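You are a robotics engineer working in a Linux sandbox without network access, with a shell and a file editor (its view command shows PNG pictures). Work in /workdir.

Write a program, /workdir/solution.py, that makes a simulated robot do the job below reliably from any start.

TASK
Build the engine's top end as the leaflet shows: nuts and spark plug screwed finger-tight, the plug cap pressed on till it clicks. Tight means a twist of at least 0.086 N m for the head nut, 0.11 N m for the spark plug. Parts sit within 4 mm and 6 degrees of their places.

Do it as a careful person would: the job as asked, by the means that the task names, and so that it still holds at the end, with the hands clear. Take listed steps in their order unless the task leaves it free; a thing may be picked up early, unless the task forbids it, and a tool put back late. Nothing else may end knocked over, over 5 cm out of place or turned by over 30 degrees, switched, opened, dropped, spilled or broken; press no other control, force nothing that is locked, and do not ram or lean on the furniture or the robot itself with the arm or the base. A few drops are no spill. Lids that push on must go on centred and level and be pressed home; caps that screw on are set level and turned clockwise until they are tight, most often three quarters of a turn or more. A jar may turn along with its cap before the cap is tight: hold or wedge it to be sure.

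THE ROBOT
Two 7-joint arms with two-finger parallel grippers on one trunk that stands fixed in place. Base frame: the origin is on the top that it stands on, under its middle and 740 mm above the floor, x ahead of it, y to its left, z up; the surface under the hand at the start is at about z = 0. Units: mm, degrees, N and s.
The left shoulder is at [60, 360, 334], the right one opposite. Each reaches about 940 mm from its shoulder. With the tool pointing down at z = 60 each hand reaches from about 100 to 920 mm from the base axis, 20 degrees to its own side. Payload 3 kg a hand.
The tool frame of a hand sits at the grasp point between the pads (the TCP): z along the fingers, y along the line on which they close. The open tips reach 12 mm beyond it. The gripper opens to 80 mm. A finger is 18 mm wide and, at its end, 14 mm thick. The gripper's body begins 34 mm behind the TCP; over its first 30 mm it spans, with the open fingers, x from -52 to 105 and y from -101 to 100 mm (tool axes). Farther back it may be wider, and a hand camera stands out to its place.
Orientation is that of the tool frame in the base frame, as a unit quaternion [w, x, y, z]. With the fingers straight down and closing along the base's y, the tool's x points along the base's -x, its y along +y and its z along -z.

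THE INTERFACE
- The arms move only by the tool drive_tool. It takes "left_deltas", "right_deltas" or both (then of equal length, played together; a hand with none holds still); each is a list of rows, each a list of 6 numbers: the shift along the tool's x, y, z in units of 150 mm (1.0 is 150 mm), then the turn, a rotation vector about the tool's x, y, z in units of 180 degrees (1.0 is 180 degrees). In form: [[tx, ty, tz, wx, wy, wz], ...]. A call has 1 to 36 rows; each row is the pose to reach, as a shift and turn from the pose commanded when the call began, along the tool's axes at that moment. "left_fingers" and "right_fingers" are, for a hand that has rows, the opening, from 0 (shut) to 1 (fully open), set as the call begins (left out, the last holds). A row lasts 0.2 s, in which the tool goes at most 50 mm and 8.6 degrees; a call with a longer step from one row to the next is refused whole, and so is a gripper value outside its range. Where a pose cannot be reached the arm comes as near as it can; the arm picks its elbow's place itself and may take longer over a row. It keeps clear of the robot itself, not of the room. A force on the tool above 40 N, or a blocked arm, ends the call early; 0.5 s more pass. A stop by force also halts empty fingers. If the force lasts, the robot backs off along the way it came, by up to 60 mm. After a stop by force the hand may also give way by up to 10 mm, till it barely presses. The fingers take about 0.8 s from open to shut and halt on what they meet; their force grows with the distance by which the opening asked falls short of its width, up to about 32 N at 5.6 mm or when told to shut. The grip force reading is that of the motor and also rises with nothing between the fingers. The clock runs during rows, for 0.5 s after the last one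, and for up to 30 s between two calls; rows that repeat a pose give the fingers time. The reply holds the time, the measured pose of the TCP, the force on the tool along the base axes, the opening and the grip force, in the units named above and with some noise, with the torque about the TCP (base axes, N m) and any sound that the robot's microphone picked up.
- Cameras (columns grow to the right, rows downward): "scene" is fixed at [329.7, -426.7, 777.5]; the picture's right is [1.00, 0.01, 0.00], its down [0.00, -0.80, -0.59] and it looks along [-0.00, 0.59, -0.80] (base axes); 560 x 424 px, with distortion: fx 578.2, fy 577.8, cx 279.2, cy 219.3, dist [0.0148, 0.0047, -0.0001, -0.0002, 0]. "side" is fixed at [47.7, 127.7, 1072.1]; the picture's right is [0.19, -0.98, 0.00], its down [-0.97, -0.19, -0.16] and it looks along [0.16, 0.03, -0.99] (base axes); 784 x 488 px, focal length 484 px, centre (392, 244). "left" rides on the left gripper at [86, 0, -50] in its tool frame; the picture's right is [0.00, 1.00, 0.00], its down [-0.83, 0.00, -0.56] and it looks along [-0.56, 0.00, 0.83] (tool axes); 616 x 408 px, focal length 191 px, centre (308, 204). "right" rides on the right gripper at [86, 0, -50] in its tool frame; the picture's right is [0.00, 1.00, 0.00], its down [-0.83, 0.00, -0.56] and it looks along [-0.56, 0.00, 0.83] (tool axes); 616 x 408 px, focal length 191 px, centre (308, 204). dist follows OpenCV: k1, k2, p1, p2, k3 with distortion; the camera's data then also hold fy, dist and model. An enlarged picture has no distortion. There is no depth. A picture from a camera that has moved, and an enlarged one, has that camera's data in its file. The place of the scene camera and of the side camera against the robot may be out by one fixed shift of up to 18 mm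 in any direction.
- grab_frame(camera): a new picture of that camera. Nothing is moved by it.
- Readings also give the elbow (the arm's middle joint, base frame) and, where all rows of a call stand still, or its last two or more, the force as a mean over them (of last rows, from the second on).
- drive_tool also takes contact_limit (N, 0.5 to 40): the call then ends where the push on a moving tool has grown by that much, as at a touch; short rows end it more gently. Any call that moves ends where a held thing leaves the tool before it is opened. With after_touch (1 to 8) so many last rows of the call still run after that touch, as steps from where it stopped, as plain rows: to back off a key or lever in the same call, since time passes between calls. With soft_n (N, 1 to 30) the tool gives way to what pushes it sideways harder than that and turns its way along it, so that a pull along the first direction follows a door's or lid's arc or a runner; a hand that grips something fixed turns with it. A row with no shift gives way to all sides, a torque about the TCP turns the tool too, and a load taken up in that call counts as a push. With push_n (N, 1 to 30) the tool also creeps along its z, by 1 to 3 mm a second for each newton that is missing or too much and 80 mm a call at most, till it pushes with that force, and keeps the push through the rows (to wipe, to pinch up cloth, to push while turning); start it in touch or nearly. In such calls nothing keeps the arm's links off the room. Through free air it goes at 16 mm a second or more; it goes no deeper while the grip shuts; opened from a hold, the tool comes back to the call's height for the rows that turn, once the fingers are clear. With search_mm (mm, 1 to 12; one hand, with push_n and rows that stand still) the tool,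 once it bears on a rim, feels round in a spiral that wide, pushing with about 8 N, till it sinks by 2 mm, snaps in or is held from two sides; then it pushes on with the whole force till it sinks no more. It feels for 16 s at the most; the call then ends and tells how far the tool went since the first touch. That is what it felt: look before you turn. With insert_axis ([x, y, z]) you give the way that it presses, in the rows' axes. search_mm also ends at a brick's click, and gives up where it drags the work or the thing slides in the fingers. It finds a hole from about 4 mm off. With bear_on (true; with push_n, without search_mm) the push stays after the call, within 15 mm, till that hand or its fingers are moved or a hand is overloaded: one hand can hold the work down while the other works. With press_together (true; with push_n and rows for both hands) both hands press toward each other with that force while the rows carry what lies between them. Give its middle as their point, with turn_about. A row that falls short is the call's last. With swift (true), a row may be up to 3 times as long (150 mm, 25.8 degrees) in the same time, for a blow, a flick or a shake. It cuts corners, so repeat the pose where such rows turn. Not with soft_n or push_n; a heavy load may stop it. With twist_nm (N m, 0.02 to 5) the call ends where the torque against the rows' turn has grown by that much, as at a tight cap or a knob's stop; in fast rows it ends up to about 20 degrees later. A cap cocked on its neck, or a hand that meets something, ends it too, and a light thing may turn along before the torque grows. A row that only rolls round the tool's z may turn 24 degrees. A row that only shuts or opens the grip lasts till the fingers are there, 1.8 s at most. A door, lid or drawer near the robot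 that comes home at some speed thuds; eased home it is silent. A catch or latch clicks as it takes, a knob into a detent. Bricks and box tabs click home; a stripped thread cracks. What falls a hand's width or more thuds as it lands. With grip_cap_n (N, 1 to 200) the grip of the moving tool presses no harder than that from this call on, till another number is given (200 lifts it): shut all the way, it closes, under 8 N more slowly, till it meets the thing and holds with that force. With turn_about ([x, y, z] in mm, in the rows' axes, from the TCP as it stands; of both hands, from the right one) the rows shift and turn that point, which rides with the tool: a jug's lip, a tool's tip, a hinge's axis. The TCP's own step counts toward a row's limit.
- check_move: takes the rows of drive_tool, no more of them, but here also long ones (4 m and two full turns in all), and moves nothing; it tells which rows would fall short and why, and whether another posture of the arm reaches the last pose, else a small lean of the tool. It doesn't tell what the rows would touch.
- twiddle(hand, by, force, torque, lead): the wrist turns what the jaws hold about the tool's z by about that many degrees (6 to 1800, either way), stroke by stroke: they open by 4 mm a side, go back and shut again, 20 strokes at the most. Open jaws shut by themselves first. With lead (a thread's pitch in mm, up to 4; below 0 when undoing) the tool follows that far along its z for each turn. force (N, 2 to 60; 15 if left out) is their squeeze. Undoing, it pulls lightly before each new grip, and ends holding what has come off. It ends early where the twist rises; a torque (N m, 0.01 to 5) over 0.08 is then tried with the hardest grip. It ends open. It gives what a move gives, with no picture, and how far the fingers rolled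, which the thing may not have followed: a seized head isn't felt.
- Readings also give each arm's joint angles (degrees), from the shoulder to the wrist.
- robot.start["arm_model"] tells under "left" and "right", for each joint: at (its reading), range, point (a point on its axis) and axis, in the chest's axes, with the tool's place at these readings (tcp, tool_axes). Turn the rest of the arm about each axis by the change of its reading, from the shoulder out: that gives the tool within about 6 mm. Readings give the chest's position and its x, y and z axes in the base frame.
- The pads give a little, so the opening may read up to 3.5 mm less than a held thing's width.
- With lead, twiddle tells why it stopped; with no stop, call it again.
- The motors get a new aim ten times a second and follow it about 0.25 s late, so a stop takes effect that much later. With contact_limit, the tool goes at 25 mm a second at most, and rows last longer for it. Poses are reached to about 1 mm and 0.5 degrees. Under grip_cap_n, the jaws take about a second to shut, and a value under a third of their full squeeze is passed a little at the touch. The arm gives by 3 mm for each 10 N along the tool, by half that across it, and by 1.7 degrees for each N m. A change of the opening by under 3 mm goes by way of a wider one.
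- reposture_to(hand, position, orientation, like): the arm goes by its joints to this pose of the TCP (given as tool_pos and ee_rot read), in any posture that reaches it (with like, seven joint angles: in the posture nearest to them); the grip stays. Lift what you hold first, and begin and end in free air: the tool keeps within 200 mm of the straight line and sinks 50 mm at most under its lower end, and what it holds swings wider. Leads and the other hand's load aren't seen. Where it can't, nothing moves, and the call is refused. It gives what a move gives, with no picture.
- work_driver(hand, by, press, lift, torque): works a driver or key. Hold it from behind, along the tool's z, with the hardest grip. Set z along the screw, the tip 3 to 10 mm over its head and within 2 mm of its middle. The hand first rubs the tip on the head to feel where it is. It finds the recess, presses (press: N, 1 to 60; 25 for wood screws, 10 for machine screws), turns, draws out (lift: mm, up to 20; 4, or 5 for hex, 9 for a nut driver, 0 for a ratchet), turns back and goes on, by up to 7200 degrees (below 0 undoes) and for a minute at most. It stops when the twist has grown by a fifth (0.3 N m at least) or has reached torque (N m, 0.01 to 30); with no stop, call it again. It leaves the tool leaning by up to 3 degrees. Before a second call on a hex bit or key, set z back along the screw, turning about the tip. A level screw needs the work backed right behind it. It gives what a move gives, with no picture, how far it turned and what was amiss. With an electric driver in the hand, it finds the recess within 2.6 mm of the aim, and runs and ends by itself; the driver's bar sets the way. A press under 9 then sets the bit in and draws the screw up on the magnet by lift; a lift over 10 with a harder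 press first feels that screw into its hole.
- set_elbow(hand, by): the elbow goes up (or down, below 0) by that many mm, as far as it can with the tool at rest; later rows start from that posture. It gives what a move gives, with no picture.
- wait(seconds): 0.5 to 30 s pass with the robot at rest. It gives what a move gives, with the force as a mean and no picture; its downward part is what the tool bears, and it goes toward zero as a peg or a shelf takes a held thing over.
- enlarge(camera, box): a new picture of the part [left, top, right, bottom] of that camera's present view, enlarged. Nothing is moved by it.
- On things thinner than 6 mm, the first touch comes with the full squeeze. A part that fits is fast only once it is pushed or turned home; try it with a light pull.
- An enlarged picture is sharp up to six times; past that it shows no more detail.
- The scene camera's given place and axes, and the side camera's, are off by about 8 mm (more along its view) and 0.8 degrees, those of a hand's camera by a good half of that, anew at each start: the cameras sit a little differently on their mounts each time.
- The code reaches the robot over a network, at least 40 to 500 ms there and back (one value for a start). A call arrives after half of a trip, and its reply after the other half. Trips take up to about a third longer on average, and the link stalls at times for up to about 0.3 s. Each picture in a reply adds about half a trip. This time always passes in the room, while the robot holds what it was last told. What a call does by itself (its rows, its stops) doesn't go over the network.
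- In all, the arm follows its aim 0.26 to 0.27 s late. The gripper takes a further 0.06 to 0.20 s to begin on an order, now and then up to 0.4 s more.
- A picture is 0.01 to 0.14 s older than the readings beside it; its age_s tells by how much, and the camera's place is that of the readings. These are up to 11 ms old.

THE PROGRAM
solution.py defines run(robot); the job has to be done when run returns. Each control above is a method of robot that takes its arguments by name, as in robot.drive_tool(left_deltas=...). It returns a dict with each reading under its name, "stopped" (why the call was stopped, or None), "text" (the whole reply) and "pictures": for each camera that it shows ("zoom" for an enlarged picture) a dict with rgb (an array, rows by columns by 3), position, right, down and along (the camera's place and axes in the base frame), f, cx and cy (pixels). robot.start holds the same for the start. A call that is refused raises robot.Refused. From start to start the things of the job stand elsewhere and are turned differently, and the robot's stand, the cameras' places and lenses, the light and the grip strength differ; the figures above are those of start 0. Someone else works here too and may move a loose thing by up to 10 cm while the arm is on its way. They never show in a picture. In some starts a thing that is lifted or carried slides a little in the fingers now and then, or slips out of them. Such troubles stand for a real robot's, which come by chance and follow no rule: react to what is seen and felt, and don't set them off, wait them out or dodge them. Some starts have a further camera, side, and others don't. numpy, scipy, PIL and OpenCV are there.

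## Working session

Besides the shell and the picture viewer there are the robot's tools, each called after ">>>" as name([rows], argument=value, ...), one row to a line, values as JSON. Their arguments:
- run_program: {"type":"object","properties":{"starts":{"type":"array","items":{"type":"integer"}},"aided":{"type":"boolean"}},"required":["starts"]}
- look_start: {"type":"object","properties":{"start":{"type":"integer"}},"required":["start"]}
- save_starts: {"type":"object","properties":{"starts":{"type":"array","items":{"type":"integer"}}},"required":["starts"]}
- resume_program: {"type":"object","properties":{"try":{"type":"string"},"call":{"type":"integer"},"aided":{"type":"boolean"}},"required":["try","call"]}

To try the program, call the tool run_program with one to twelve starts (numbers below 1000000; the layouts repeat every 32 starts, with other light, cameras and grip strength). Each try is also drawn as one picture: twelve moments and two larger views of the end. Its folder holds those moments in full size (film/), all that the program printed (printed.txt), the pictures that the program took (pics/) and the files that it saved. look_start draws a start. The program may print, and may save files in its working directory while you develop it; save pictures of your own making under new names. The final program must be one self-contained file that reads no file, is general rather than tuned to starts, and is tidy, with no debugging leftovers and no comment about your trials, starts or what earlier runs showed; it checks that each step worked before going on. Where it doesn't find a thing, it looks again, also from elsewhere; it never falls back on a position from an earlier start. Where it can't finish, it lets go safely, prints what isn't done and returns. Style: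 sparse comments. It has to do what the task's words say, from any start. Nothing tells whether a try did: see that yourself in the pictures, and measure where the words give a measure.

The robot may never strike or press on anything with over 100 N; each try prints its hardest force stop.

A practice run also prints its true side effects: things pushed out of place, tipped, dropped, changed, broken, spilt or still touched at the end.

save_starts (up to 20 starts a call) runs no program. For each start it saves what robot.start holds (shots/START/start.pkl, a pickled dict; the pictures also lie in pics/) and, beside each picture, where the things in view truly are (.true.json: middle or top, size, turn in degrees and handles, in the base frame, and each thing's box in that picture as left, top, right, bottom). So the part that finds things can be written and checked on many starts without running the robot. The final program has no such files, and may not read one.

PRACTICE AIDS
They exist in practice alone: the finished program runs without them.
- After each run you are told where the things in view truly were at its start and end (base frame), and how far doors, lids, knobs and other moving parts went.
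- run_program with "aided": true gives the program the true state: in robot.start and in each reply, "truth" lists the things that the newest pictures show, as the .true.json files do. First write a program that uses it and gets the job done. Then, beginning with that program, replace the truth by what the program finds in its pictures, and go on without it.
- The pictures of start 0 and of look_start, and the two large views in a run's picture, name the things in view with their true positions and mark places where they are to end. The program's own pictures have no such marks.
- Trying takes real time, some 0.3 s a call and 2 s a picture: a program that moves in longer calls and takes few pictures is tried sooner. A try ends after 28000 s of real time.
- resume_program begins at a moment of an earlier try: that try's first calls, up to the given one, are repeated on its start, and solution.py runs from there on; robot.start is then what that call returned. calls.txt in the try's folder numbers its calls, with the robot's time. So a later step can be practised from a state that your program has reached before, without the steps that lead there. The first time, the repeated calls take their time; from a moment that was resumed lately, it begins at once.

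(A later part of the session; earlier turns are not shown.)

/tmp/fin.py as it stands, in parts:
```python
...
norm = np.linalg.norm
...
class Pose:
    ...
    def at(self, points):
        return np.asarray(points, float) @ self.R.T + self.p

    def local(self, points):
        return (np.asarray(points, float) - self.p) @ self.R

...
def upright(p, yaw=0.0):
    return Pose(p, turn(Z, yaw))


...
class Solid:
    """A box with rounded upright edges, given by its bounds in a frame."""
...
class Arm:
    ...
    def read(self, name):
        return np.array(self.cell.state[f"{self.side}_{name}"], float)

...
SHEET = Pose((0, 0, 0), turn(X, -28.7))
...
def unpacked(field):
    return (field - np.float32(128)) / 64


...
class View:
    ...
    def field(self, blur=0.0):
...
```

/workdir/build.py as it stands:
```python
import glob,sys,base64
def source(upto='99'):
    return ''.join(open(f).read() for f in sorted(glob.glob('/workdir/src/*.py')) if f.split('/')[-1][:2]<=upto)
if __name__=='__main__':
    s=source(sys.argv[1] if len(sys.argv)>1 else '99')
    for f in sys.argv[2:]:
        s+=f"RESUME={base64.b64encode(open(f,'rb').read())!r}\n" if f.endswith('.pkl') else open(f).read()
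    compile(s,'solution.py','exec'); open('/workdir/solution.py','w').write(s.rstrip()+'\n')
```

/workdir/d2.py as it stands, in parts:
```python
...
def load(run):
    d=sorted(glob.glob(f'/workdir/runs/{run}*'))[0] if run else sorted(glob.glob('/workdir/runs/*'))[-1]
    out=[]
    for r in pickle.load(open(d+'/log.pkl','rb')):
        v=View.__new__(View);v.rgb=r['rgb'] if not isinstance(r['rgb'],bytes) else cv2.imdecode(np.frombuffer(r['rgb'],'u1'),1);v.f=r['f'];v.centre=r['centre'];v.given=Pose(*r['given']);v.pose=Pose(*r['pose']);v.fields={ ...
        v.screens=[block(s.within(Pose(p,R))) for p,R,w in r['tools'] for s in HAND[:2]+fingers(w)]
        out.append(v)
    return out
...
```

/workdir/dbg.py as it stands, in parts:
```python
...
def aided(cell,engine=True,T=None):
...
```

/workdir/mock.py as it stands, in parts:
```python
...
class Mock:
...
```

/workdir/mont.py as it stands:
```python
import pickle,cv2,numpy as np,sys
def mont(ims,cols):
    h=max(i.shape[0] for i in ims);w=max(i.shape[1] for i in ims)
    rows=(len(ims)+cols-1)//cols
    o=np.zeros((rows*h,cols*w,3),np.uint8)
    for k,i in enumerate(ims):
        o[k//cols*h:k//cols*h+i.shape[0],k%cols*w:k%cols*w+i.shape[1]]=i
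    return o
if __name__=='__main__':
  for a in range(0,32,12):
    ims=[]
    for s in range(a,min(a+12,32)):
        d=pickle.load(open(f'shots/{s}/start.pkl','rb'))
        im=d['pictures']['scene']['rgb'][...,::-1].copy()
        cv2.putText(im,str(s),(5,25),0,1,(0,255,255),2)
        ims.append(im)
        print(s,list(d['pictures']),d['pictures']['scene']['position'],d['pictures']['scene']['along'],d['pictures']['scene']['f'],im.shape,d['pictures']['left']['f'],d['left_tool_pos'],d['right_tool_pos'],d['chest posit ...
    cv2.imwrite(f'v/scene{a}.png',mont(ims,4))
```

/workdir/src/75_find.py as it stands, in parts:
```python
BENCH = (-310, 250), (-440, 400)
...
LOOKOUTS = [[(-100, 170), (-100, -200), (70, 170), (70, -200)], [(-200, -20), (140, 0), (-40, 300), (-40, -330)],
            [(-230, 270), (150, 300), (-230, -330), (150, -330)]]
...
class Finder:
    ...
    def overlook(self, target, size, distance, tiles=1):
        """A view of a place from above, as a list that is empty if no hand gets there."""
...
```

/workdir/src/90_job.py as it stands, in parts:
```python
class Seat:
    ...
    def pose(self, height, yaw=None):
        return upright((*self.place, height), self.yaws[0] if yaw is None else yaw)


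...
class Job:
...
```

```bash
cd /workdir; for s in 140 145 147 153; do echo "######## $s"; grep -vE "] survey|inspect|truth|checkpoint" runs/027_start$s/log.txt | cut -c1-150 | head -52 | tail -n +3| grep -vE "found (base|head|barrel)"; done
```

```text
######## 140
[54 75s p13] found reed valve 1.01 [-121.86 -184.     24.64] 0.00 None
[54 75s p13] found nut 0.98 [  49.01 -129.2     8.39] 0.00 None
[54 75s p13] found nut 0.94 [ 93.28 -91.66   8.42] 0.00 None
[54 75s p13] found plug cap 0.93 [123.1  -50.78  24.56] 0.00 None
[54 75s p13] found nut 0.89 [   7.49 -228.78    8.5 ] 0.00 None
[54 75s p13] found nut 0.83 [-131.55 -249.31    8.49] 0.00 None
[54 75s p13] found spark plug 0.81 [-117.5   -68.53   36.75] 0.00 None
[54 75s p13] found dowel 0.77 [ -68.24 -231.4     8.  ] 0.00 None
[54 75s p13] found dowel 0.93 [  58.13 -261.16   43.96] 93.77 None
[54 75s p13] ===== reed valve real 442 cpu 79 mem 235
[54 75s p13] take nut right 20.00 [ 0. -0. 23.] 27 [  49.01 -129.2    -0.61] 0.00
[58 112s p14] confirm nut [1.17 1.17] [ 0.1  -0.42 -0.  ]
[61 116s p15] confirm nut [1.17] [ 0. -0. -0.]
[63 119s p15] gripped 12.50 [ 0.4 -0.1 -0.3] [-7.08  0.2  21.78]
[65 123s p15] NOTE drive_tool None ['heard: thud']
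[65 123s p15] TROUBLE the nut slipped out of the fingers
[67 126s p15] search nut [  49.74 -126.33  233.58]
[80 142s p16] found nut 0.99 [  50.19 -128.13    8.49] 0.00 None
[80 142s p16] searched [(93.0, -92.0, 8.0, 0, 0.94), (7.0, -229.0, 8.0, 0, 0.89), (-132.0, -249.0, 8.0, 0, 0.83), (50.0, -128.0, 8.0, 0, 0.99)] cpu 89
[80 142s p16] take nut left 20.00 [ 0. -0. 23.] 27 [  50.19 -128.13   -0.51] 0.00
[87 172s p17] confirm nut [1.16 1.16] [ 0.27 -0.22 -0.01]
[90 176s p18] confirm nut [1.16] [ 0.   -0.   -0.01]
[92 178s p18] gripped 12.70 [-0.2  0.4  1.1] [-8.21  0.52 21.59]
[101 194s p19] in hand [ 0.01  0.76 -0.21] [-1.25  1.26 -0.16] 1.21 12.70
[110 203s p19] set down [ -80.01 -340.14   -0.32] [-0.47  0.84  6.07]
[112 206s p19] take reed valve right 0.00 [ 0.  0. 47.] 39 [-121.86 -184.     -0.36] 0.00
[120 234s p20] confirm reed valve [0.86 0.86] [-0.46  0.    0.08]
[123 238s p21] confirm reed valve [0.84] [-0.05  0.06  0.22]
[125 241s p21] gripped 23.70 [ 0.7  0.3 -0.6] [-1.14 -0.03 46.33]
[132 250s p22] in hand [ 0.17 -0.26 -1.07] [ 0.64 -0.59 -0.11] 1.14 23.70
[132 250s p22] host [-0.06  0.08  0.09] 0.60 [0. 0. 0.]
[147 267s p22] fed 0 0.28 [  0.54   0.59 -28.72] [-1.06 -1.89  6.3 ]
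[151 274s p23]   sits [ 0.99  0.64 -0.  ] 0.86
[151 274s p23] ===== dowel real 770 cpu 123 mem 235
[151 274s p23] take dowel right 0.00 [-0.  0. 16.] 24 [ -68.24 -231.4    -0.  ] 0.00
[158 286s p24] confirm dowel [1.11 1.11] [-0.99 -0.74 -0.02]
[161 290s p25] confirm dowel [0.53] [-0.02 -0.01 -0.02]
[161 290s p25] moved False 0.00
[163 291s p26] search dowel [ -69.22 -232.14    7.98]
[163 291s p26] found dowel 0.79 [-147.71 -283.15    7.99] 0.00 None
[163 291s p26] searched [(58.0, -261.0, 44.0, 94, 0.93), (-148.0, -283.0, 8.0, 0, 0.79)] cpu 126
[163 291s p26] take dowel right 0.00 [ 0.  0. 16.] 24 [-147.71 -283.15   -0.01] 0.00
[170 307s p27] confirm dowel [1.16 1.16] [ 0.35  1.01 -0.02]
[173 312s p28] confirm dowel [1.38] [0.14 0.3  0.13]
[175 314s p28] gripped 9.90 [-0.46  0.61  0.7 ] [-0.27  0.24 15.27]
[179 320s p28] REFUSED reposture_to was refused: it found no way there; nothing moved {'position': array([314.54, 180.46, 301.58]), 'like': array([ 43
######## 145
[59 96s p13] found plug cap 1.07 [-155.83 -126.24   24.65] 0.00 None
[59 96s p13] found spark plug 0.98 [  61.73 -124.55   36.96] 0.00 None
[59 96s p13] found nut 0.90 [-225.79 -315.66    8.5 ] 0.00 None
[59 96s p13] found nut 0.89 [-112.58  -12.81    8.82] 0.00 None
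[59 96s p13] found nut 0.86 [-230.46  -83.14    8.95] 0.00 None
[59 96s p13] found nut 0.86 [-125.2  -174.97    8.77] 0.00 None
[59 96s p13] found dowel 0.80 [ 123.03 -108.63    8.13] 0.00 None
[59 96s p13] found dowel 0.77 [233.48 173.65   7.99] 0.00 None
[59 96s p13] found reed valve 0.77 [-283.23 -413.93   23.75] 66.43 None
[59 96s p13] ===== reed valve real 835 cpu 213 mem 236
[59 96s p13] TROUBLE no hand gets at the reed valve
[68 149s p15] search reed valve [-283.23 -413.93   23.75]
[103 213s p20] found reed valve 0.73 [ -44.36 -412.7    25.  ] 0.00 None
[103 213s p20] searched [(-44.0, -413.0, 25.0, 0, 0.73)] cpu 426
[103 213s p20] take reed valve left 0.00 [-0.  0. 47.] 39 [ -44.36 -412.69   -0.  ] 0.00
[109 258s p21] confirm reed valve [0.84 0.84] [ 1.53 -0.    0.01]
[112 263s p22] confirm reed valve [0.86] [0.08 0.08 0.02]
[114 266s p22] gripped 24.30 [-0.9 -0.4  1.4] [-0.   -0.24 47.21]
[122 280s p23] in hand [ 0.84  1.39 -0.43] [-0.91 -0.21  0.14] 1.07 24.30
[122 280s p23] host [ 0.23 -0.23 -0.1 ] 0.63 [0. 0. 0.]
[134 297s p23] fed 0 0.75 [ -0.04  -0.32 -28.25] [-0.59  1.76  6.03]
[138 304s p24]   sits [ 0.07  0.52 -0.  ] -0.10
[138 304s p24] ===== dowel real 1604 cpu 451 mem 236
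[138 304s p24] take dowel right 0.00 [ 0.  0. 16.] 24 [ 123.03 -108.63    0.13] 0.00
[145 322s p25] confirm dowel [0.97 0.97] [-1.69  0.62 -0.03]
[148 327s p26] confirm dowel [1.12] [-0.01  0.01  0.05]
[150 330s p26] gripped 9.00 [ 0.2 -0.5 -0.1] [-0.54  0.29 16.09]
[157 344s p27] in hand [-0.26 -0.28  0.09] [ 0.8  -0.41 -0.  ] 0.83 9.00
[157 344s p27] host [0.08 0.02 0.03] 0.51 [0. 0. 0.]
[166 355s p27] caught 0 40.26 [-0.2  -0.09 -6.74] [-1.44 -1.59  3.94]
[190 384s p27] fed 6 -0.24 [ -1.6    2.29 -47.24] [ 0.16 -0.39 -0.96]
[194 389s p28] ===== dowel real 1697 cpu 454 mem 236
[194 389s p28] take dowel left 0.00 [ 0.  0. 16.] 24 [233.48 173.65  -0.01] 0.00
[200 402s p28] NOTE drive_tool stopped in row 3 (left hand): the force on the tool passed its limit at 46 N (the readings are from after the stop); th
[200 402s p28] the left hand fell short of [554. 328.  85.]
[200 402s p28] take dowel left 0.00 [ 0.  0. 16.] 24 [233.48 173.65  -0.01] 0.00
[204 412s p28] NOTE drive_tool stopped in row 4 (left hand): the force on the tool passed its limit at 52 N (the readings are from after the stop); th
[204 412s p28] the left hand fell short of [554. 328.  85.]
[204 412s p28] take dowel left 0.00 [ 0.  0. 16.] 24 [233.48 173.65  -0.01] 0.00
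[208 423s p28] NOTE drive_tool stopped in row 4 (left hand): the force on the tool passed its limit at 40 N (the readings are from after the stop); th
[208 423s p28] the left hand fell short of [554. 328.  85.]
[208 423s p28] take dowel left 0.00 [ 0.  0. 16.] 24 [233.48 173.65  -0.01] 0.00
[213 434s p28] NOTE drive_tool stopped in row 5 (left hand): the force on the tool passed its limit at 53 N (the readings are from after the stop); th
[213 434s p28] the left hand fell short of [554. 328.  85.]
[213 434s p28] take dowel left 0.00 [ 0.  0. 16.] 24 [233.48 173.65  -0.01] 0.00
[220 447s p29] confirm dowel [0.08] [-1.8   0.62 -0.01]
######## 147
[37 39s p8] found nut 0.92 [  -0.56 -170.7     8.44] 0.00 None
[37 39s p8] found nut 0.91 [ -40.18 -189.13    8.35] 0.00 None
[37 39s p8] found nut 0.89 [114.    34.07   8.56] 0.00 None
[37 39s p8] found nut 0.87 [-121.75 -258.84    8.5 ] 0.00 None
[37 39s p8] found reed valve 0.84 [-117.08   32.08   24.63] 0.00 None
[37 39s p8] found dowel 1.00 [ 96.57 -30.87   7.96] 177.76 None
[37 39s p8] found dowel 0.88 [  77.24 -265.74    4.95] 93.57 None
[37 39s p8] found plug cap 0.70 [  73.75 -364.21   24.49] 0.00 None
[37 39s p8] found spark plug 0.62 [ -54.66 -314.5    36.49] 0.00 None
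[37 39s p8] ===== reed valve real 658 cpu 176 mem 230
[37 39s p8] take reed valve left 0.00 [-0.  0. 47.] 39 [-117.08   32.08   -0.37] 0.00
[45 83s p9] confirm reed valve [0.71 0.71] [-0.01  0.16  0.11]
[48 87s p10] confirm reed valve [0.78] [-0.21  0.21  0.55]
[50 89s p10] gripped 22.80 [0.4 0.1 3.5] [ 0.99 -0.18 47.14]
[61 106s p11] in hand [ 0.49 -0.52  0.19] [-0.04 -0.69 -1.6 ] 1.14 22.80
[61 106s p11] host [-0.02 -0.21 -0.19] 0.63 [0. 0. 0.]
[72 118s p11] fed 0 0.40 [ -0.09  -0.5  -28.6 ] [-2.15 -0.31  4.86]
[79 131s p12]   sits [ 0.58  0.22 -0.  ] 0.31
[79 131s p12] ===== dowel real 796 cpu 192 mem 230
[79 131s p12] drag dowel left 30.00 [ 96.26 -30.93  15.96] [35.  0.  0.]
[85 170s p13] confirm dowel [1.13 1.13] [ 0.2   0.07 -0.09]
[96 183s p13] dragged [34.5  0.  -3.8] [ 0.39 -0.06  0.06]
[99 187s p14] confirm dowel [0.01 0.47] [-18.29   0.4    0.03]
[99 187s p14] moved False 0.00
[100 187s p15] search dowel [131.15 -30.81   7.87]
[105 190s p16] found dowel 0.82 [ 52.83 -99.7   14.01] 0.00 None
[105 190s p16] searched [(77.0, -266.0, 5.0, 94, 0.88), (53.0, -100.0, 14.0, 0, 0.82)] cpu 265
[105 190s p16] take dowel left 30.00 [ 3.2  -0.56 20.63] 24 [ 52.83 -99.7    6.01] 0.00
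[111 204s p17] confirm dowel [0.41 0.46] [-1.29 -2.82  0.  ]
[111 204s p17] moved False 0.00
[112 204s p18] search dowel [ 52.83 -99.7   14.01]
[120 216s p19] found dowel 0.82 [  13.28 -154.76    8.01] 176.10 None
[120 216s p19] searched [(77.0, -266.0, 5.0, 94, 0.88), (13.0, -155.0, 8.0, 176, 0.82)] cpu 272
[120 216s p19] TROUBLE no hand gets at the dowel
[131 265s p22] search dowel [  77.24 -265.74    4.95]
[153 284s p25] found dowel 0.92 [  54.54 -260.71   43.97] 92.46 None
[153 284s p25] found dowel 0.80 [-75.44 285.96   4.97] 90.17 None
[153 284s p25] searched [(55.0, -261.0, 44.0, 92, 0.92), (-75.0, 286.0, 5.0, 90, 0.8)] cpu 373
[153 284s p25] drag dowel left 15.00 [  54.27 -268.7    44.32] [-51.96  30.     0.  ]
[159 325s p26] confirm dowel [0.93 0.93] [-0.21 -2.42 -0.06]
[183 349s p27] confirm dowel [0.81 0.74] [ 0.18 -0.26 -0.1 ]
[183 349s p27] drag dowel left 15.00 [  54.24 -271.38   44.16] [-51.96  30.     0.  ]
[186 362s p28] confirm dowel [0.9  0.76] [ 0.15  0.22 -0.04]
[210 386s p29] confirm dowel [0.83 0.71] [-0.03 -0.41 -0.1 ]
[210 386s p29] drag dowel left 15.00 [  54.37 -271.57   44.02] [-51.96  30.     0.  ]
[213 402s p30] confirm dowel [0.88 0.77] [ 0.03  0.33 -0.02]
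######## 153
[57 79s p13] found plug cap 0.98 [  -1.23 -283.89   24.51] 0.00 None
[57 79s p13] found nut 0.95 [ -52.33 -196.32    8.46] 0.00 None
[57 79s p13] found nut 0.95 [ -87.75 -186.32    8.48] 0.00 None
[57 79s p13] found nut 0.91 [ 115.53 -169.53    8.38] 0.00 None
[57 79s p13] found nut 0.85 [ -60.54 -399.71    8.5 ] 0.00 None
[57 79s p13] found dowel 0.92 [  54.43 -261.75   43.99] 93.82 None
[57 79s p13] found dowel 0.90 [ 81.99 -77.29   7.93] 178.03 None
[57 79s p13] found reed valve 0.79 [-300.07  396.32   23.79] 61.01 None
[57 79s p13] found spark plug 0.71 [ -80.33 -248.77   36.05] 178.25 None
[57 79s p13] ===== reed valve real 999 cpu 270 mem 236
[57 79s p13] TROUBLE no hand gets at the reed valve
[67 130s p15] search reed valve [-300.07  396.32   23.79]
[87 145s p18] found reed valve 0.73 [ -0.92 395.83  23.78] 61.69 None
[87 145s p18] searched [(-1.0, 396.0, 24.0, 62, 0.73)] cpu 434
[87 145s p18] TROUBLE no hand gets at the reed valve
[96 193s p20] search reed valve [ -0.92 395.83  23.78]
[116 210s p23] found reed valve 0.67 [-281.63 -414.41   23.8 ] 66.06 None
[116 210s p23] searched [(-282.0, -414.0, 24.0, 66, 0.67)] cpu 586
[116 210s p23] TROUBLE no hand gets at the reed valve
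[125 258s p25] search reed valve [-281.63 -414.41   23.8 ]
[159 306s p30] found reed valve 0.76 [ -1.2  395.99  23.72] 61.38 None
[159 306s p30] searched [(-1.0, 396.0, 24.0, 61, 0.76)] cpu 743
[159 306s p30] TROUBLE no hand gets at the reed valve
[165 348s p32] search reed valve [ -1.2  395.99  23.72]
[193 383s p35] found reed valve 0.72 [ -2.37 400.5   15.41] 61.43 None
[193 383s p35] searched [(-2.0, 400.0, 15.0, 61, 0.72)] cpu 869
[193 383s p35] TROUBLE no hand gets at the reed valve
[200 427s p37] search reed valve [ -2.37 400.5   15.41]
[227 457s p40] found reed valve 0.72 [  0.37 396.01  23.76] 61.65 None
[227 457s p40] searched [(0.0, 396.0, 24.0, 62, 0.72)] cpu 977
[227 457s p40] TROUBLE no hand gets at the reed valve
[235 503s p42] search reed valve [  0.37 396.01  23.76]
[255 521s p45] found reed valve 0.73 [ -0.7  395.89  23.8 ] 61.50 None
[255 521s p45] searched [(-1.0, 396.0, 24.0, 62, 0.73)] cpu 1101
[255 521s p45] TROUBLE no hand gets at the reed valve
[264 569s p47] search reed valve [ -0.7  395.89  23.8 ]
[284 586s p50] found reed valve 0.82 [-298.63  396.4    23.77] 61.18 None
[284 586s p50] searched [(-299.0, 396.0, 24.0, 61, 0.82)] cpu 1222
[284 586s p50] TROUBLE no hand gets at the reed valve
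[293 634s p52] search reed valve [-298.63  396.4    23.77]
[313 650s p55] found reed valve 0.72 [ -1.36 396.3   23.75] 61.07 None
[313 650s p55] searched [(-1.0, 396.0, 24.0, 61, 0.72)] cpu 1338
[313 650s p55] TROUBLE no hand gets at the reed valve
[319 693s p57] search reed valve [ -1.36 396.3   23.75]
[340 712s p60] found reed valve 0.70 [ 2.54 58.27 30.45] 166.96 None
[340 712s p60] searched [(3.0, 58.0, 30.0, 167, 0.7)] cpu 1450
```

```bash
cd /workdir; for s in 128 130 131 134 137 149; do echo "######## $s"; grep -E "] found|searched" runs/027_start$s/log.txt | head -16| awk '{$1=$2=$3=$4="";print}' | sed 's/None//; s/  */ /g' | tr '\n' ';'; echo; done
```

```text
######## 128
 base gasket 1.07 [-75.08 244.73 19.05] 0.00 ; head 1.06 [ 81.58 196.6 11.66] 0.01 ; head gasket 0.94 [-75.07 144.86 19.14] 0.00 ; barrel 0.89 [-77.1 349.78 33.15] 0.00 ; reed valve 1.04 [-153.35 -117.28 25.01] 0.00 ; plug cap 1.04 [ -35.89 -127.39 24.61] 0.00 ; nut 0.93 [-112.91 -170.3 8.62] 0.00 ; nut 0.90 [ -22.51 -175.55 8.56] 0.00 ; spark plug 0.90 [82.23 69.89 36.71] 0.00 ; nut 0.87 [ -55.47 -287.7 8.5 ] 0.00 ; dowel 0.80 [-228.21 27.17 8.04] 0.00 ; nut 0.80 [107.14 -25.53 8.5 ] 0.00 ; dowel 0.78 [ 73.92 -266.17 9.95] 93.79 ; dowel 0.97 [-74.54 116.25 5.83] 89.36 ; [(-75.0, 116.0, 6.0, 89, 0.97)] cpu 156; dowel 0.80 [ -52.93 -111.45 10.95] 92.00 ;
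######## 130
 head 1.12 [ 38.62 288.99 11.37] 0.00 ; base gasket 1.04 [-74.36 244.77 18.7 ] 0.00 ; barrel 0.97 [ 84.01 153.37 32.93] 0.00 ; head gasket 0.90 [-74.13 144.83 18.76] 0.00 ; plug cap 1.07 [ 105.97 -116.9 24.05] 0.00 ; nut 0.94 [ -94.37 -129.87 8.35] 0.00 ; nut 0.91 [-157.68 -102.49 8.51] 0.00 ; nut 0.88 [-129.05 -354.79 8.5 ] 0.00 ; nut 0.88 [ -84.93 -387.66 8.5 ] 0.00 ; reed valve 0.86 [-244.06 -344.39 24.95] 0.00 ; dowel 0.84 [-109.87 -13.05 7.91] 0.00 ; spark plug 0.81 [ 18.56 -223.6 36.47] 0.00 ; dowel 0.79 [101.72 -63.59 7.91] 0.00 ;
######## 131
 head 1.13 [119.46 165.12 11.26] 0.00 ; base gasket 1.02 [-74.98 244.88 18.73] 0.00 ; head gasket 0.90 [-75.31 145.03 18.91] 0.00 ; barrel 0.79 [107.92 11.18 33.02] 0.00 ; plug cap 0.91 [ -5.04 -212.92 24.58] 0.00 ; nut 0.89 [-180.34 -104.71 8.79] 0.00 ; reed valve 0.88 [ 116.58 -228.21 25.26] 0.00 ; nut 0.84 [-176.23 42.89 8.6 ] 0.00 ; dowel 0.84 [-258.19 -75.89 8.1 ] 0.00 ; nut 0.83 [ 104.74 -133.03 8.68] 0.00 ; nut 0.81 [-109.97 -339.35 8.5 ] 0.00 ; dowel 0.77 [-92.69 37.7 8.15] 0.00 ; spark plug 0.61 [ 36.81 -110.69 42.41] 22.71 ; [(37.0, -111.0, 42.0, 23, 0.61)] cpu 255; spark plug 0.64 [ 72.51 -363.89 36.49] 0.00 ; [(73.0, -364.0, 36.0, 0, 0.64)] cpu 303;
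######## 134
 head 1.24 [-118.97 22.88 12.67] 0.00 ; base gasket 1.09 [-75.61 245.42 19.05] 0.00 ; barrel 1.01 [-137.75 -169.56 33.65] 0.00 ; head gasket 0.78 [-75.59 145.38 19.33] 0.00 ; plug cap 1.03 [-170.67 -266.75 24.5 ] 0.00 ; reed valve 0.97 [147.85 -45.66 25.27] 0.00 ; nut 0.96 [ 25.9 -154.42 8.83] 0.00 ; dowel 0.91 [ -79.3 -300.39 8. ] 0.00 ; nut 0.90 [-127.95 -269.39 8.49] 0.00 ; dowel 0.86 [ -17.1 -312.88 8. ] 0.00 ; nut 0.86 [-235.54 -330.02 8.49] 0.00 ; nut 0.84 [ 128.53 -275.26 8.49] 0.00 ; spark plug 0.77 [ -34.76 -131.75 36.71] 0.00 ; barrel 0.96 [-185.8 -142.37 33.16] 0.00 ; [(-186.0, -142.0, 33.0, 0, 0.96)] cpu 107;
######## 137
 base gasket 1.07 [-74.67 245.09 18.61] 0.00 ; head 1.00 [107.31 320.41 11.86] 0.00 ; barrel 1.00 [ 54.44 180.5 32.58] 0.00 ; head gasket 0.91 [-74.79 145.06 18.74] 0.00 ; nut 0.99 [ -43.71 -170.21 8.59] 0.00 ; plug cap 0.99 [ 2.27 -250.2 24.51] 0.00 ; reed valve 0.91 [ -19.78 -386.7 24.99] 0.00 ; nut 0.91 [ -62.6 -231.66 8.5 ] 0.00 ; dowel 0.89 [-109.25 -112.61 8.06] 0.00 ; dowel 0.82 [81.23 66.99 7.98] 0.00 ; spark plug 0.79 [ 59.45 -29.88 42.65] 0.00 ; nut 0.86 [ 55.2 -262.04 45.88] 96.53 ; nut 0.85 [ 69.66 -267.22 6.85] 96.03 ; reed valve 0.69 [ 46.32 -302.38 63.42] 173.66 ; [(46.0, -302.0, 63.0, 174, 0.69)] cpu 152; reed valve 0.77 [203.48 396.3 23.85] 61.42 ;
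######## 149
 base gasket 1.10 [-75.35 245.29 19.25] 0.00 ; barrel 1.07 [ 82.88 139.5 33.06] 0.01 ; head 1.02 [145.44 296.09 12.26] 0.00 ; head gasket 0.97 [-75.15 145.04 18.7 ] 0.00 ; plug cap 1.10 [ 138.37 -181.57 23.83] 0.00 ; reed valve 1.09 [-111.94 -57.52 24.55] 0.00 ; dowel 0.99 [ -80.49 -212.49 7.92] 0.00 ; nut 0.95 [91.42 5.89 8.48] 0.00 ; nut 0.88 [ -44.3 -234.54 8.5 ] 0.00 ; spark plug 0.88 [ -77.42 -300.09 36.49] 0.00 ; nut 0.86 [ -1.73 -392.27 8.5 ] 0.00 ; dowel 0.85 [ 7.98 -264.97 8. ] 0.00 ; nut 0.85 [-204.39 -33.61 8.51] 0.00 ;
```

```bash
cd /workdir; cat > v1.py <<'E'
from d2 import *
V=[v for v in load(sys.argv[1]) if 'engine' in v.rec]
for v in V[:8]: 
    E=Pose(*v.rec['E']);print(v.rec['hand'],v.rgb.shape,round(v.f),E.local(v.pose.p),(E.R.T@v.pose.R)[:,2],E.local(v.rec['target']))
cv2.imwrite('v/a.png',mont([V[int(k)].rgb[...,::-1] for k in sys.argv[2:]],1))
E
OMP_NUM_THREADS=1 python3 v1.py 027_start153 1 3
```

```text
left (816, 1232, 3) 679 [-97.75 167.67 435.92] [ 0.08  0.   -1.  ] [-100.  170.    0.]
right (816, 1232, 3) 656 [ -98.07 -204.75  421.57] [ 0.07 -0.01 -1.  ] [-100. -200.    0.]
left (816, 1232, 3) 609 [ 67.55 171.36 436.34] [-0.16 -0.29 -0.94] [ 70. 170.   0.]
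left (816, 1232, 3) 679 [-96.59 168.95 435.74] [ 0.07  0.04 -1.  ] [-100.  170.    0.]
right (816, 1232, 3) 658 [ -97.44 -204.65  421.95] [ 0.07 -0.01 -1.  ] [-100. -200.    0.]
left (816, 1232, 3) 609 [ 72.75 169.85 436.14] [ 0.16  0.29 -0.94] [ 70. 170.   0.]
left (816, 1232, 3) 680 [-96.37 169.87 435.73] [ 0.06  0.04 -1.  ] [-100.  170.    0.]
right (816, 1232, 3) 656 [ -97.81 -205.12  421.24] [ 0.07 -0.   -1.  ] [-100. -200.    0.]
```

View /workdir/v/a.png

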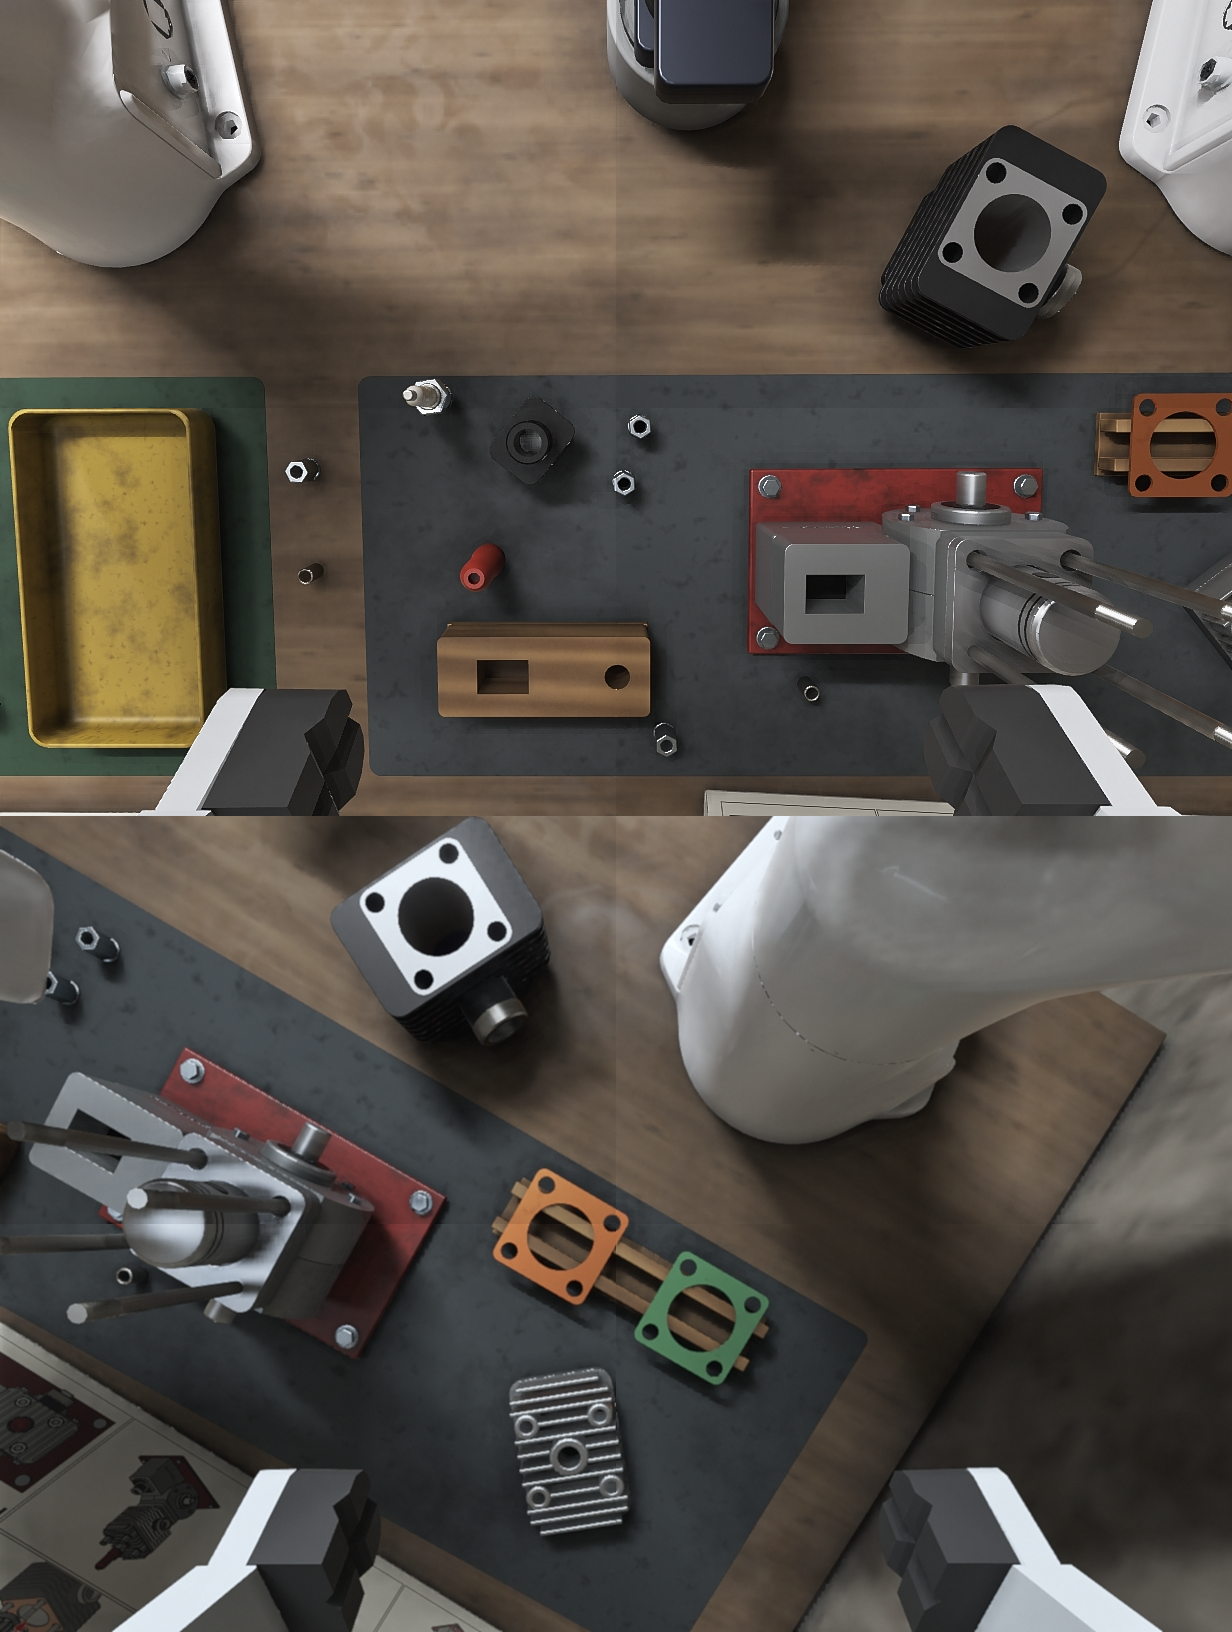

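```bash
cd /workdir; grep -h "leaflet" runs/027_*/log.txt | cut -c1-60; cat truth.py; cat > v1.py <<'E'
from d2 import *
V=[v for v in load(sys.argv[1]) if 'engine' in v.rec]
ims=[]
for k in sys.argv[2:]:
    v=V[int(k)];f=unpacked(v.field());m=norm(f,axis=-1);f=f*m[...,None];m=m*m
    s=5*v.f/430
    c=(cv2.GaussianBlur(m,(0,0),s)-norm(cv2.GaussianBlur(f,(0,0),s),axis=-1))*s
    a=np.clip(m*255,0,255).astype('u1');b=np.clip(c*255,0,255).astype('u1')
    ims.append(np.dstack([a,np.maximum(a,0*b),np.maximum(a,b)]))
cv2.imwrite('v/a.png',mont(ims,1))
E
OMP_NUM_THREADS=1 python3 v1.py 027_start153 1 3
```

```text
[59 75s p13] leaflet 0.57
[57 72s p13] leaflet 0.75
[60 73s p13] leaflet 0.88
[58 72s p13] leaflet 0.67
[58 86s p13] leaflet 0.68
[54 75s p13] leaflet 0.69
[59 96s p13] leaflet 0.50
[37 39s p8] leaflet 0.75
[59 78s p13] leaflet 0.66
[57 79s p13] leaflet 0.64
import json,glob
def truth(s):
    seen={}
    for f in glob.glob(f'shots/{s}/pics/*.true.json'):
        for t in json.load(open(f))['things']:
            seen[(t['name'],tuple(t['centre']))]=t
    return [t for k,t in sorted(seen.items())]
```

View /workdir/v/a.png

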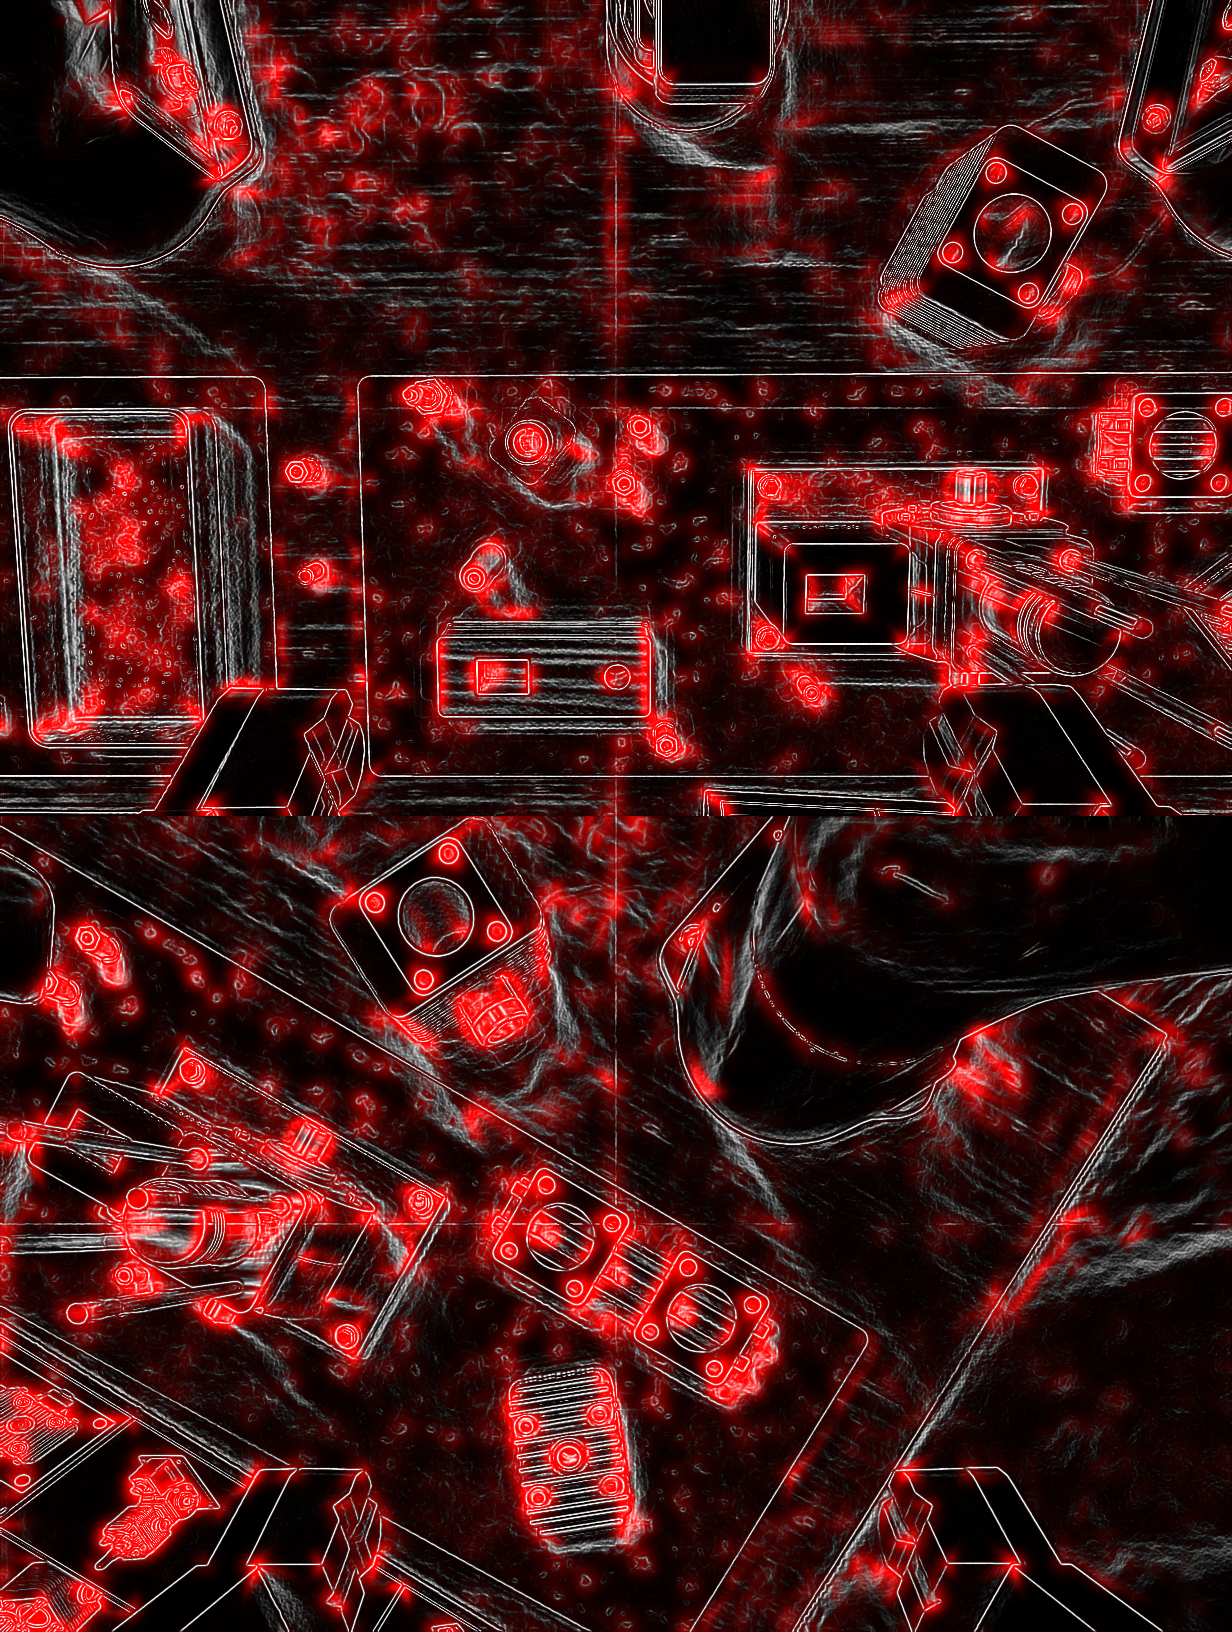

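```bash
cd /workdir; cat > t8.py <<'E'
from mock import *
rb=Mock(25);job=Job(rb);cell=job.cell;aided(cell);CELL[0]=cell;cell.things=[];cell.fixed.pop('leaflet')
cell.fixed["unseen"] = [Solid(*BENCH, (0, 75), 0, cell.engine),Solid((-340, 340), (0, 300), (0, 310), 0, cell.engine @ upright((90, 0, 0), -90) @ SHEET)]
for L in LOOKOUTS:
  for x,y in L:
    t=time.time();v=job.finder.overlook(cell.engine.at((x,y,0)),520,430,2);print(x,y,len(v),v and (v[0].rec['hand'],cell.engine.local(v[0].pose.p)),time.time()-t)
E
python3 t8.py; rm -f log.txt
```

```text
-100 170 1 ('left', array([-100.,  170.,  430.])) 0.49024105072021484
-100 -200 1 ('right', array([-100.  , -199.99,  430.  ])) 0.4414079189300537
70 170 1 ('left', array([ 70.  , 169.99, 430.  ])) 0.4554128646850586
70 -200 1 ('right', array([  70.  , -199.99,  430.  ])) 0.43550539016723633
-200 -20 1 ('left', array([-200.,  -20.,  430.])) 0.47495222091674805
140 0 1 ('left', array([139.99,   0.  , 430.01])) 0.53420090675354
-40 300 1 ('left', array([-40.  , 300.  , 429.99])) 0.446871280670166
-40 -330 1 ('right', array([ -40.  , -329.99,  430.  ])) 0.38599300384521484
-230 270 1 ('left', array([-230.,  270.,  430.])) 0.6204729080200195
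150 300 1 ('left', array([150.  , 299.99, 429.99])) 0.43750619888305664
-230 -330 1 ('right', array([-230., -330.,  430.])) 0.39030027389526367
150 -330 1 ('right', array([ 150.  , -329.99,  430.  ])) 0.41575050354003906
```

```bash
cd /workdir; sed -n 34,60p runs/027_start153/calls.txt | cut -c1-200; ls runs/027_start153 | head -30; du -sh runs; df -h . | tail -1
```

```text
34 54.5 s reposture_to
35 56.9 s reposture_to
36 59.5 s reposture_to
37 61.2 s reposture_to
38 62.9 s reposture_to
39 64.0 s drive_tool
40 64.2 s enlarge
41 64.5 s enlarge
42 64.8 s enlarge
43 65.0 s enlarge
44 67.2 s reposture_to
45 69.7 s reposture_to
46 71.5 s reposture_to
47 72.6 s drive_tool
48 72.8 s enlarge
49 73.1 s enlarge
50 73.4 s enlarge
51 73.7 s enlarge
52 77.5 s reposture_to
53 78.6 s drive_tool
54 78.8 s enlarge
55 79.1 s enlarge
56 79.3 s enlarge
57 79.7 s enlarge
58 113.0 s reposture_to
59 115.6 s reposture_to
60 118.2 s reposture_to
calls.txt
ck_57_0.pkl
film
film.png
log.pkl
log.txt
pics
printed.txt
solution.py
3.3G	runs
/dev/vda        252G  5.4G   76G   7% /
```

```bash
cd /workdir; cat > f2.py <<'E'
def edge_field(image,s0=0.8,s1=3.0,fl=0.01,k=4,pc=60):
    xx = yy = xy = soft = 0
    for channel in cv2.split(image):
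        smooth = cv2.GaussianBlur(np.sqrt(channel + np.float32(4)), (0, 0), s0)
        gx, gy = cv2.Scharr(smooth, -1, 1, 0) / 32, cv2.Scharr(smooth, -1, 0, 1) / 32
        xx, yy, xy = xx + gx * gx, yy + gy * gy, xy + gx * gy
        soft = soft + cv2.GaussianBlur(gx, (0, 0), s1) ** 2 + cv2.GaussianBlur(gy, (0, 0), s1) ** 2
    sharp = np.maximum(np.sqrt(xx + yy) - np.sqrt(soft), 0) ** 2
    floor = fl + k * np.percentile(sharp[::3, ::3], pc)
    return np.dstack([xx - yy, 2 * xy]) * (sharp / (xx + yy + 1e-6) / (cv2.dilate(sharp, np.ones((3, 3))) + np.float32(floor)))[..., None]
E
cat > v1.py <<'E'
from d2 import *
exec(open('f2.py').read())
V=[v for v in load(sys.argv[1]) if 'engine' in v.rec]
ims=[]
for k in sys.argv[2:]:
    v=V[int(k)];f=edge_field(v.rgb);m=norm(f,axis=-1)
    a=np.clip(m*255,0,255).astype('u1')
    ims.append(np.dstack([a,a,a]))
cv2.imwrite('v/a.png',mont(ims,1))
E
OMP_NUM_THREADS=1 python3 v1.py 027_start153 1 3
```

```text
(no output)
```

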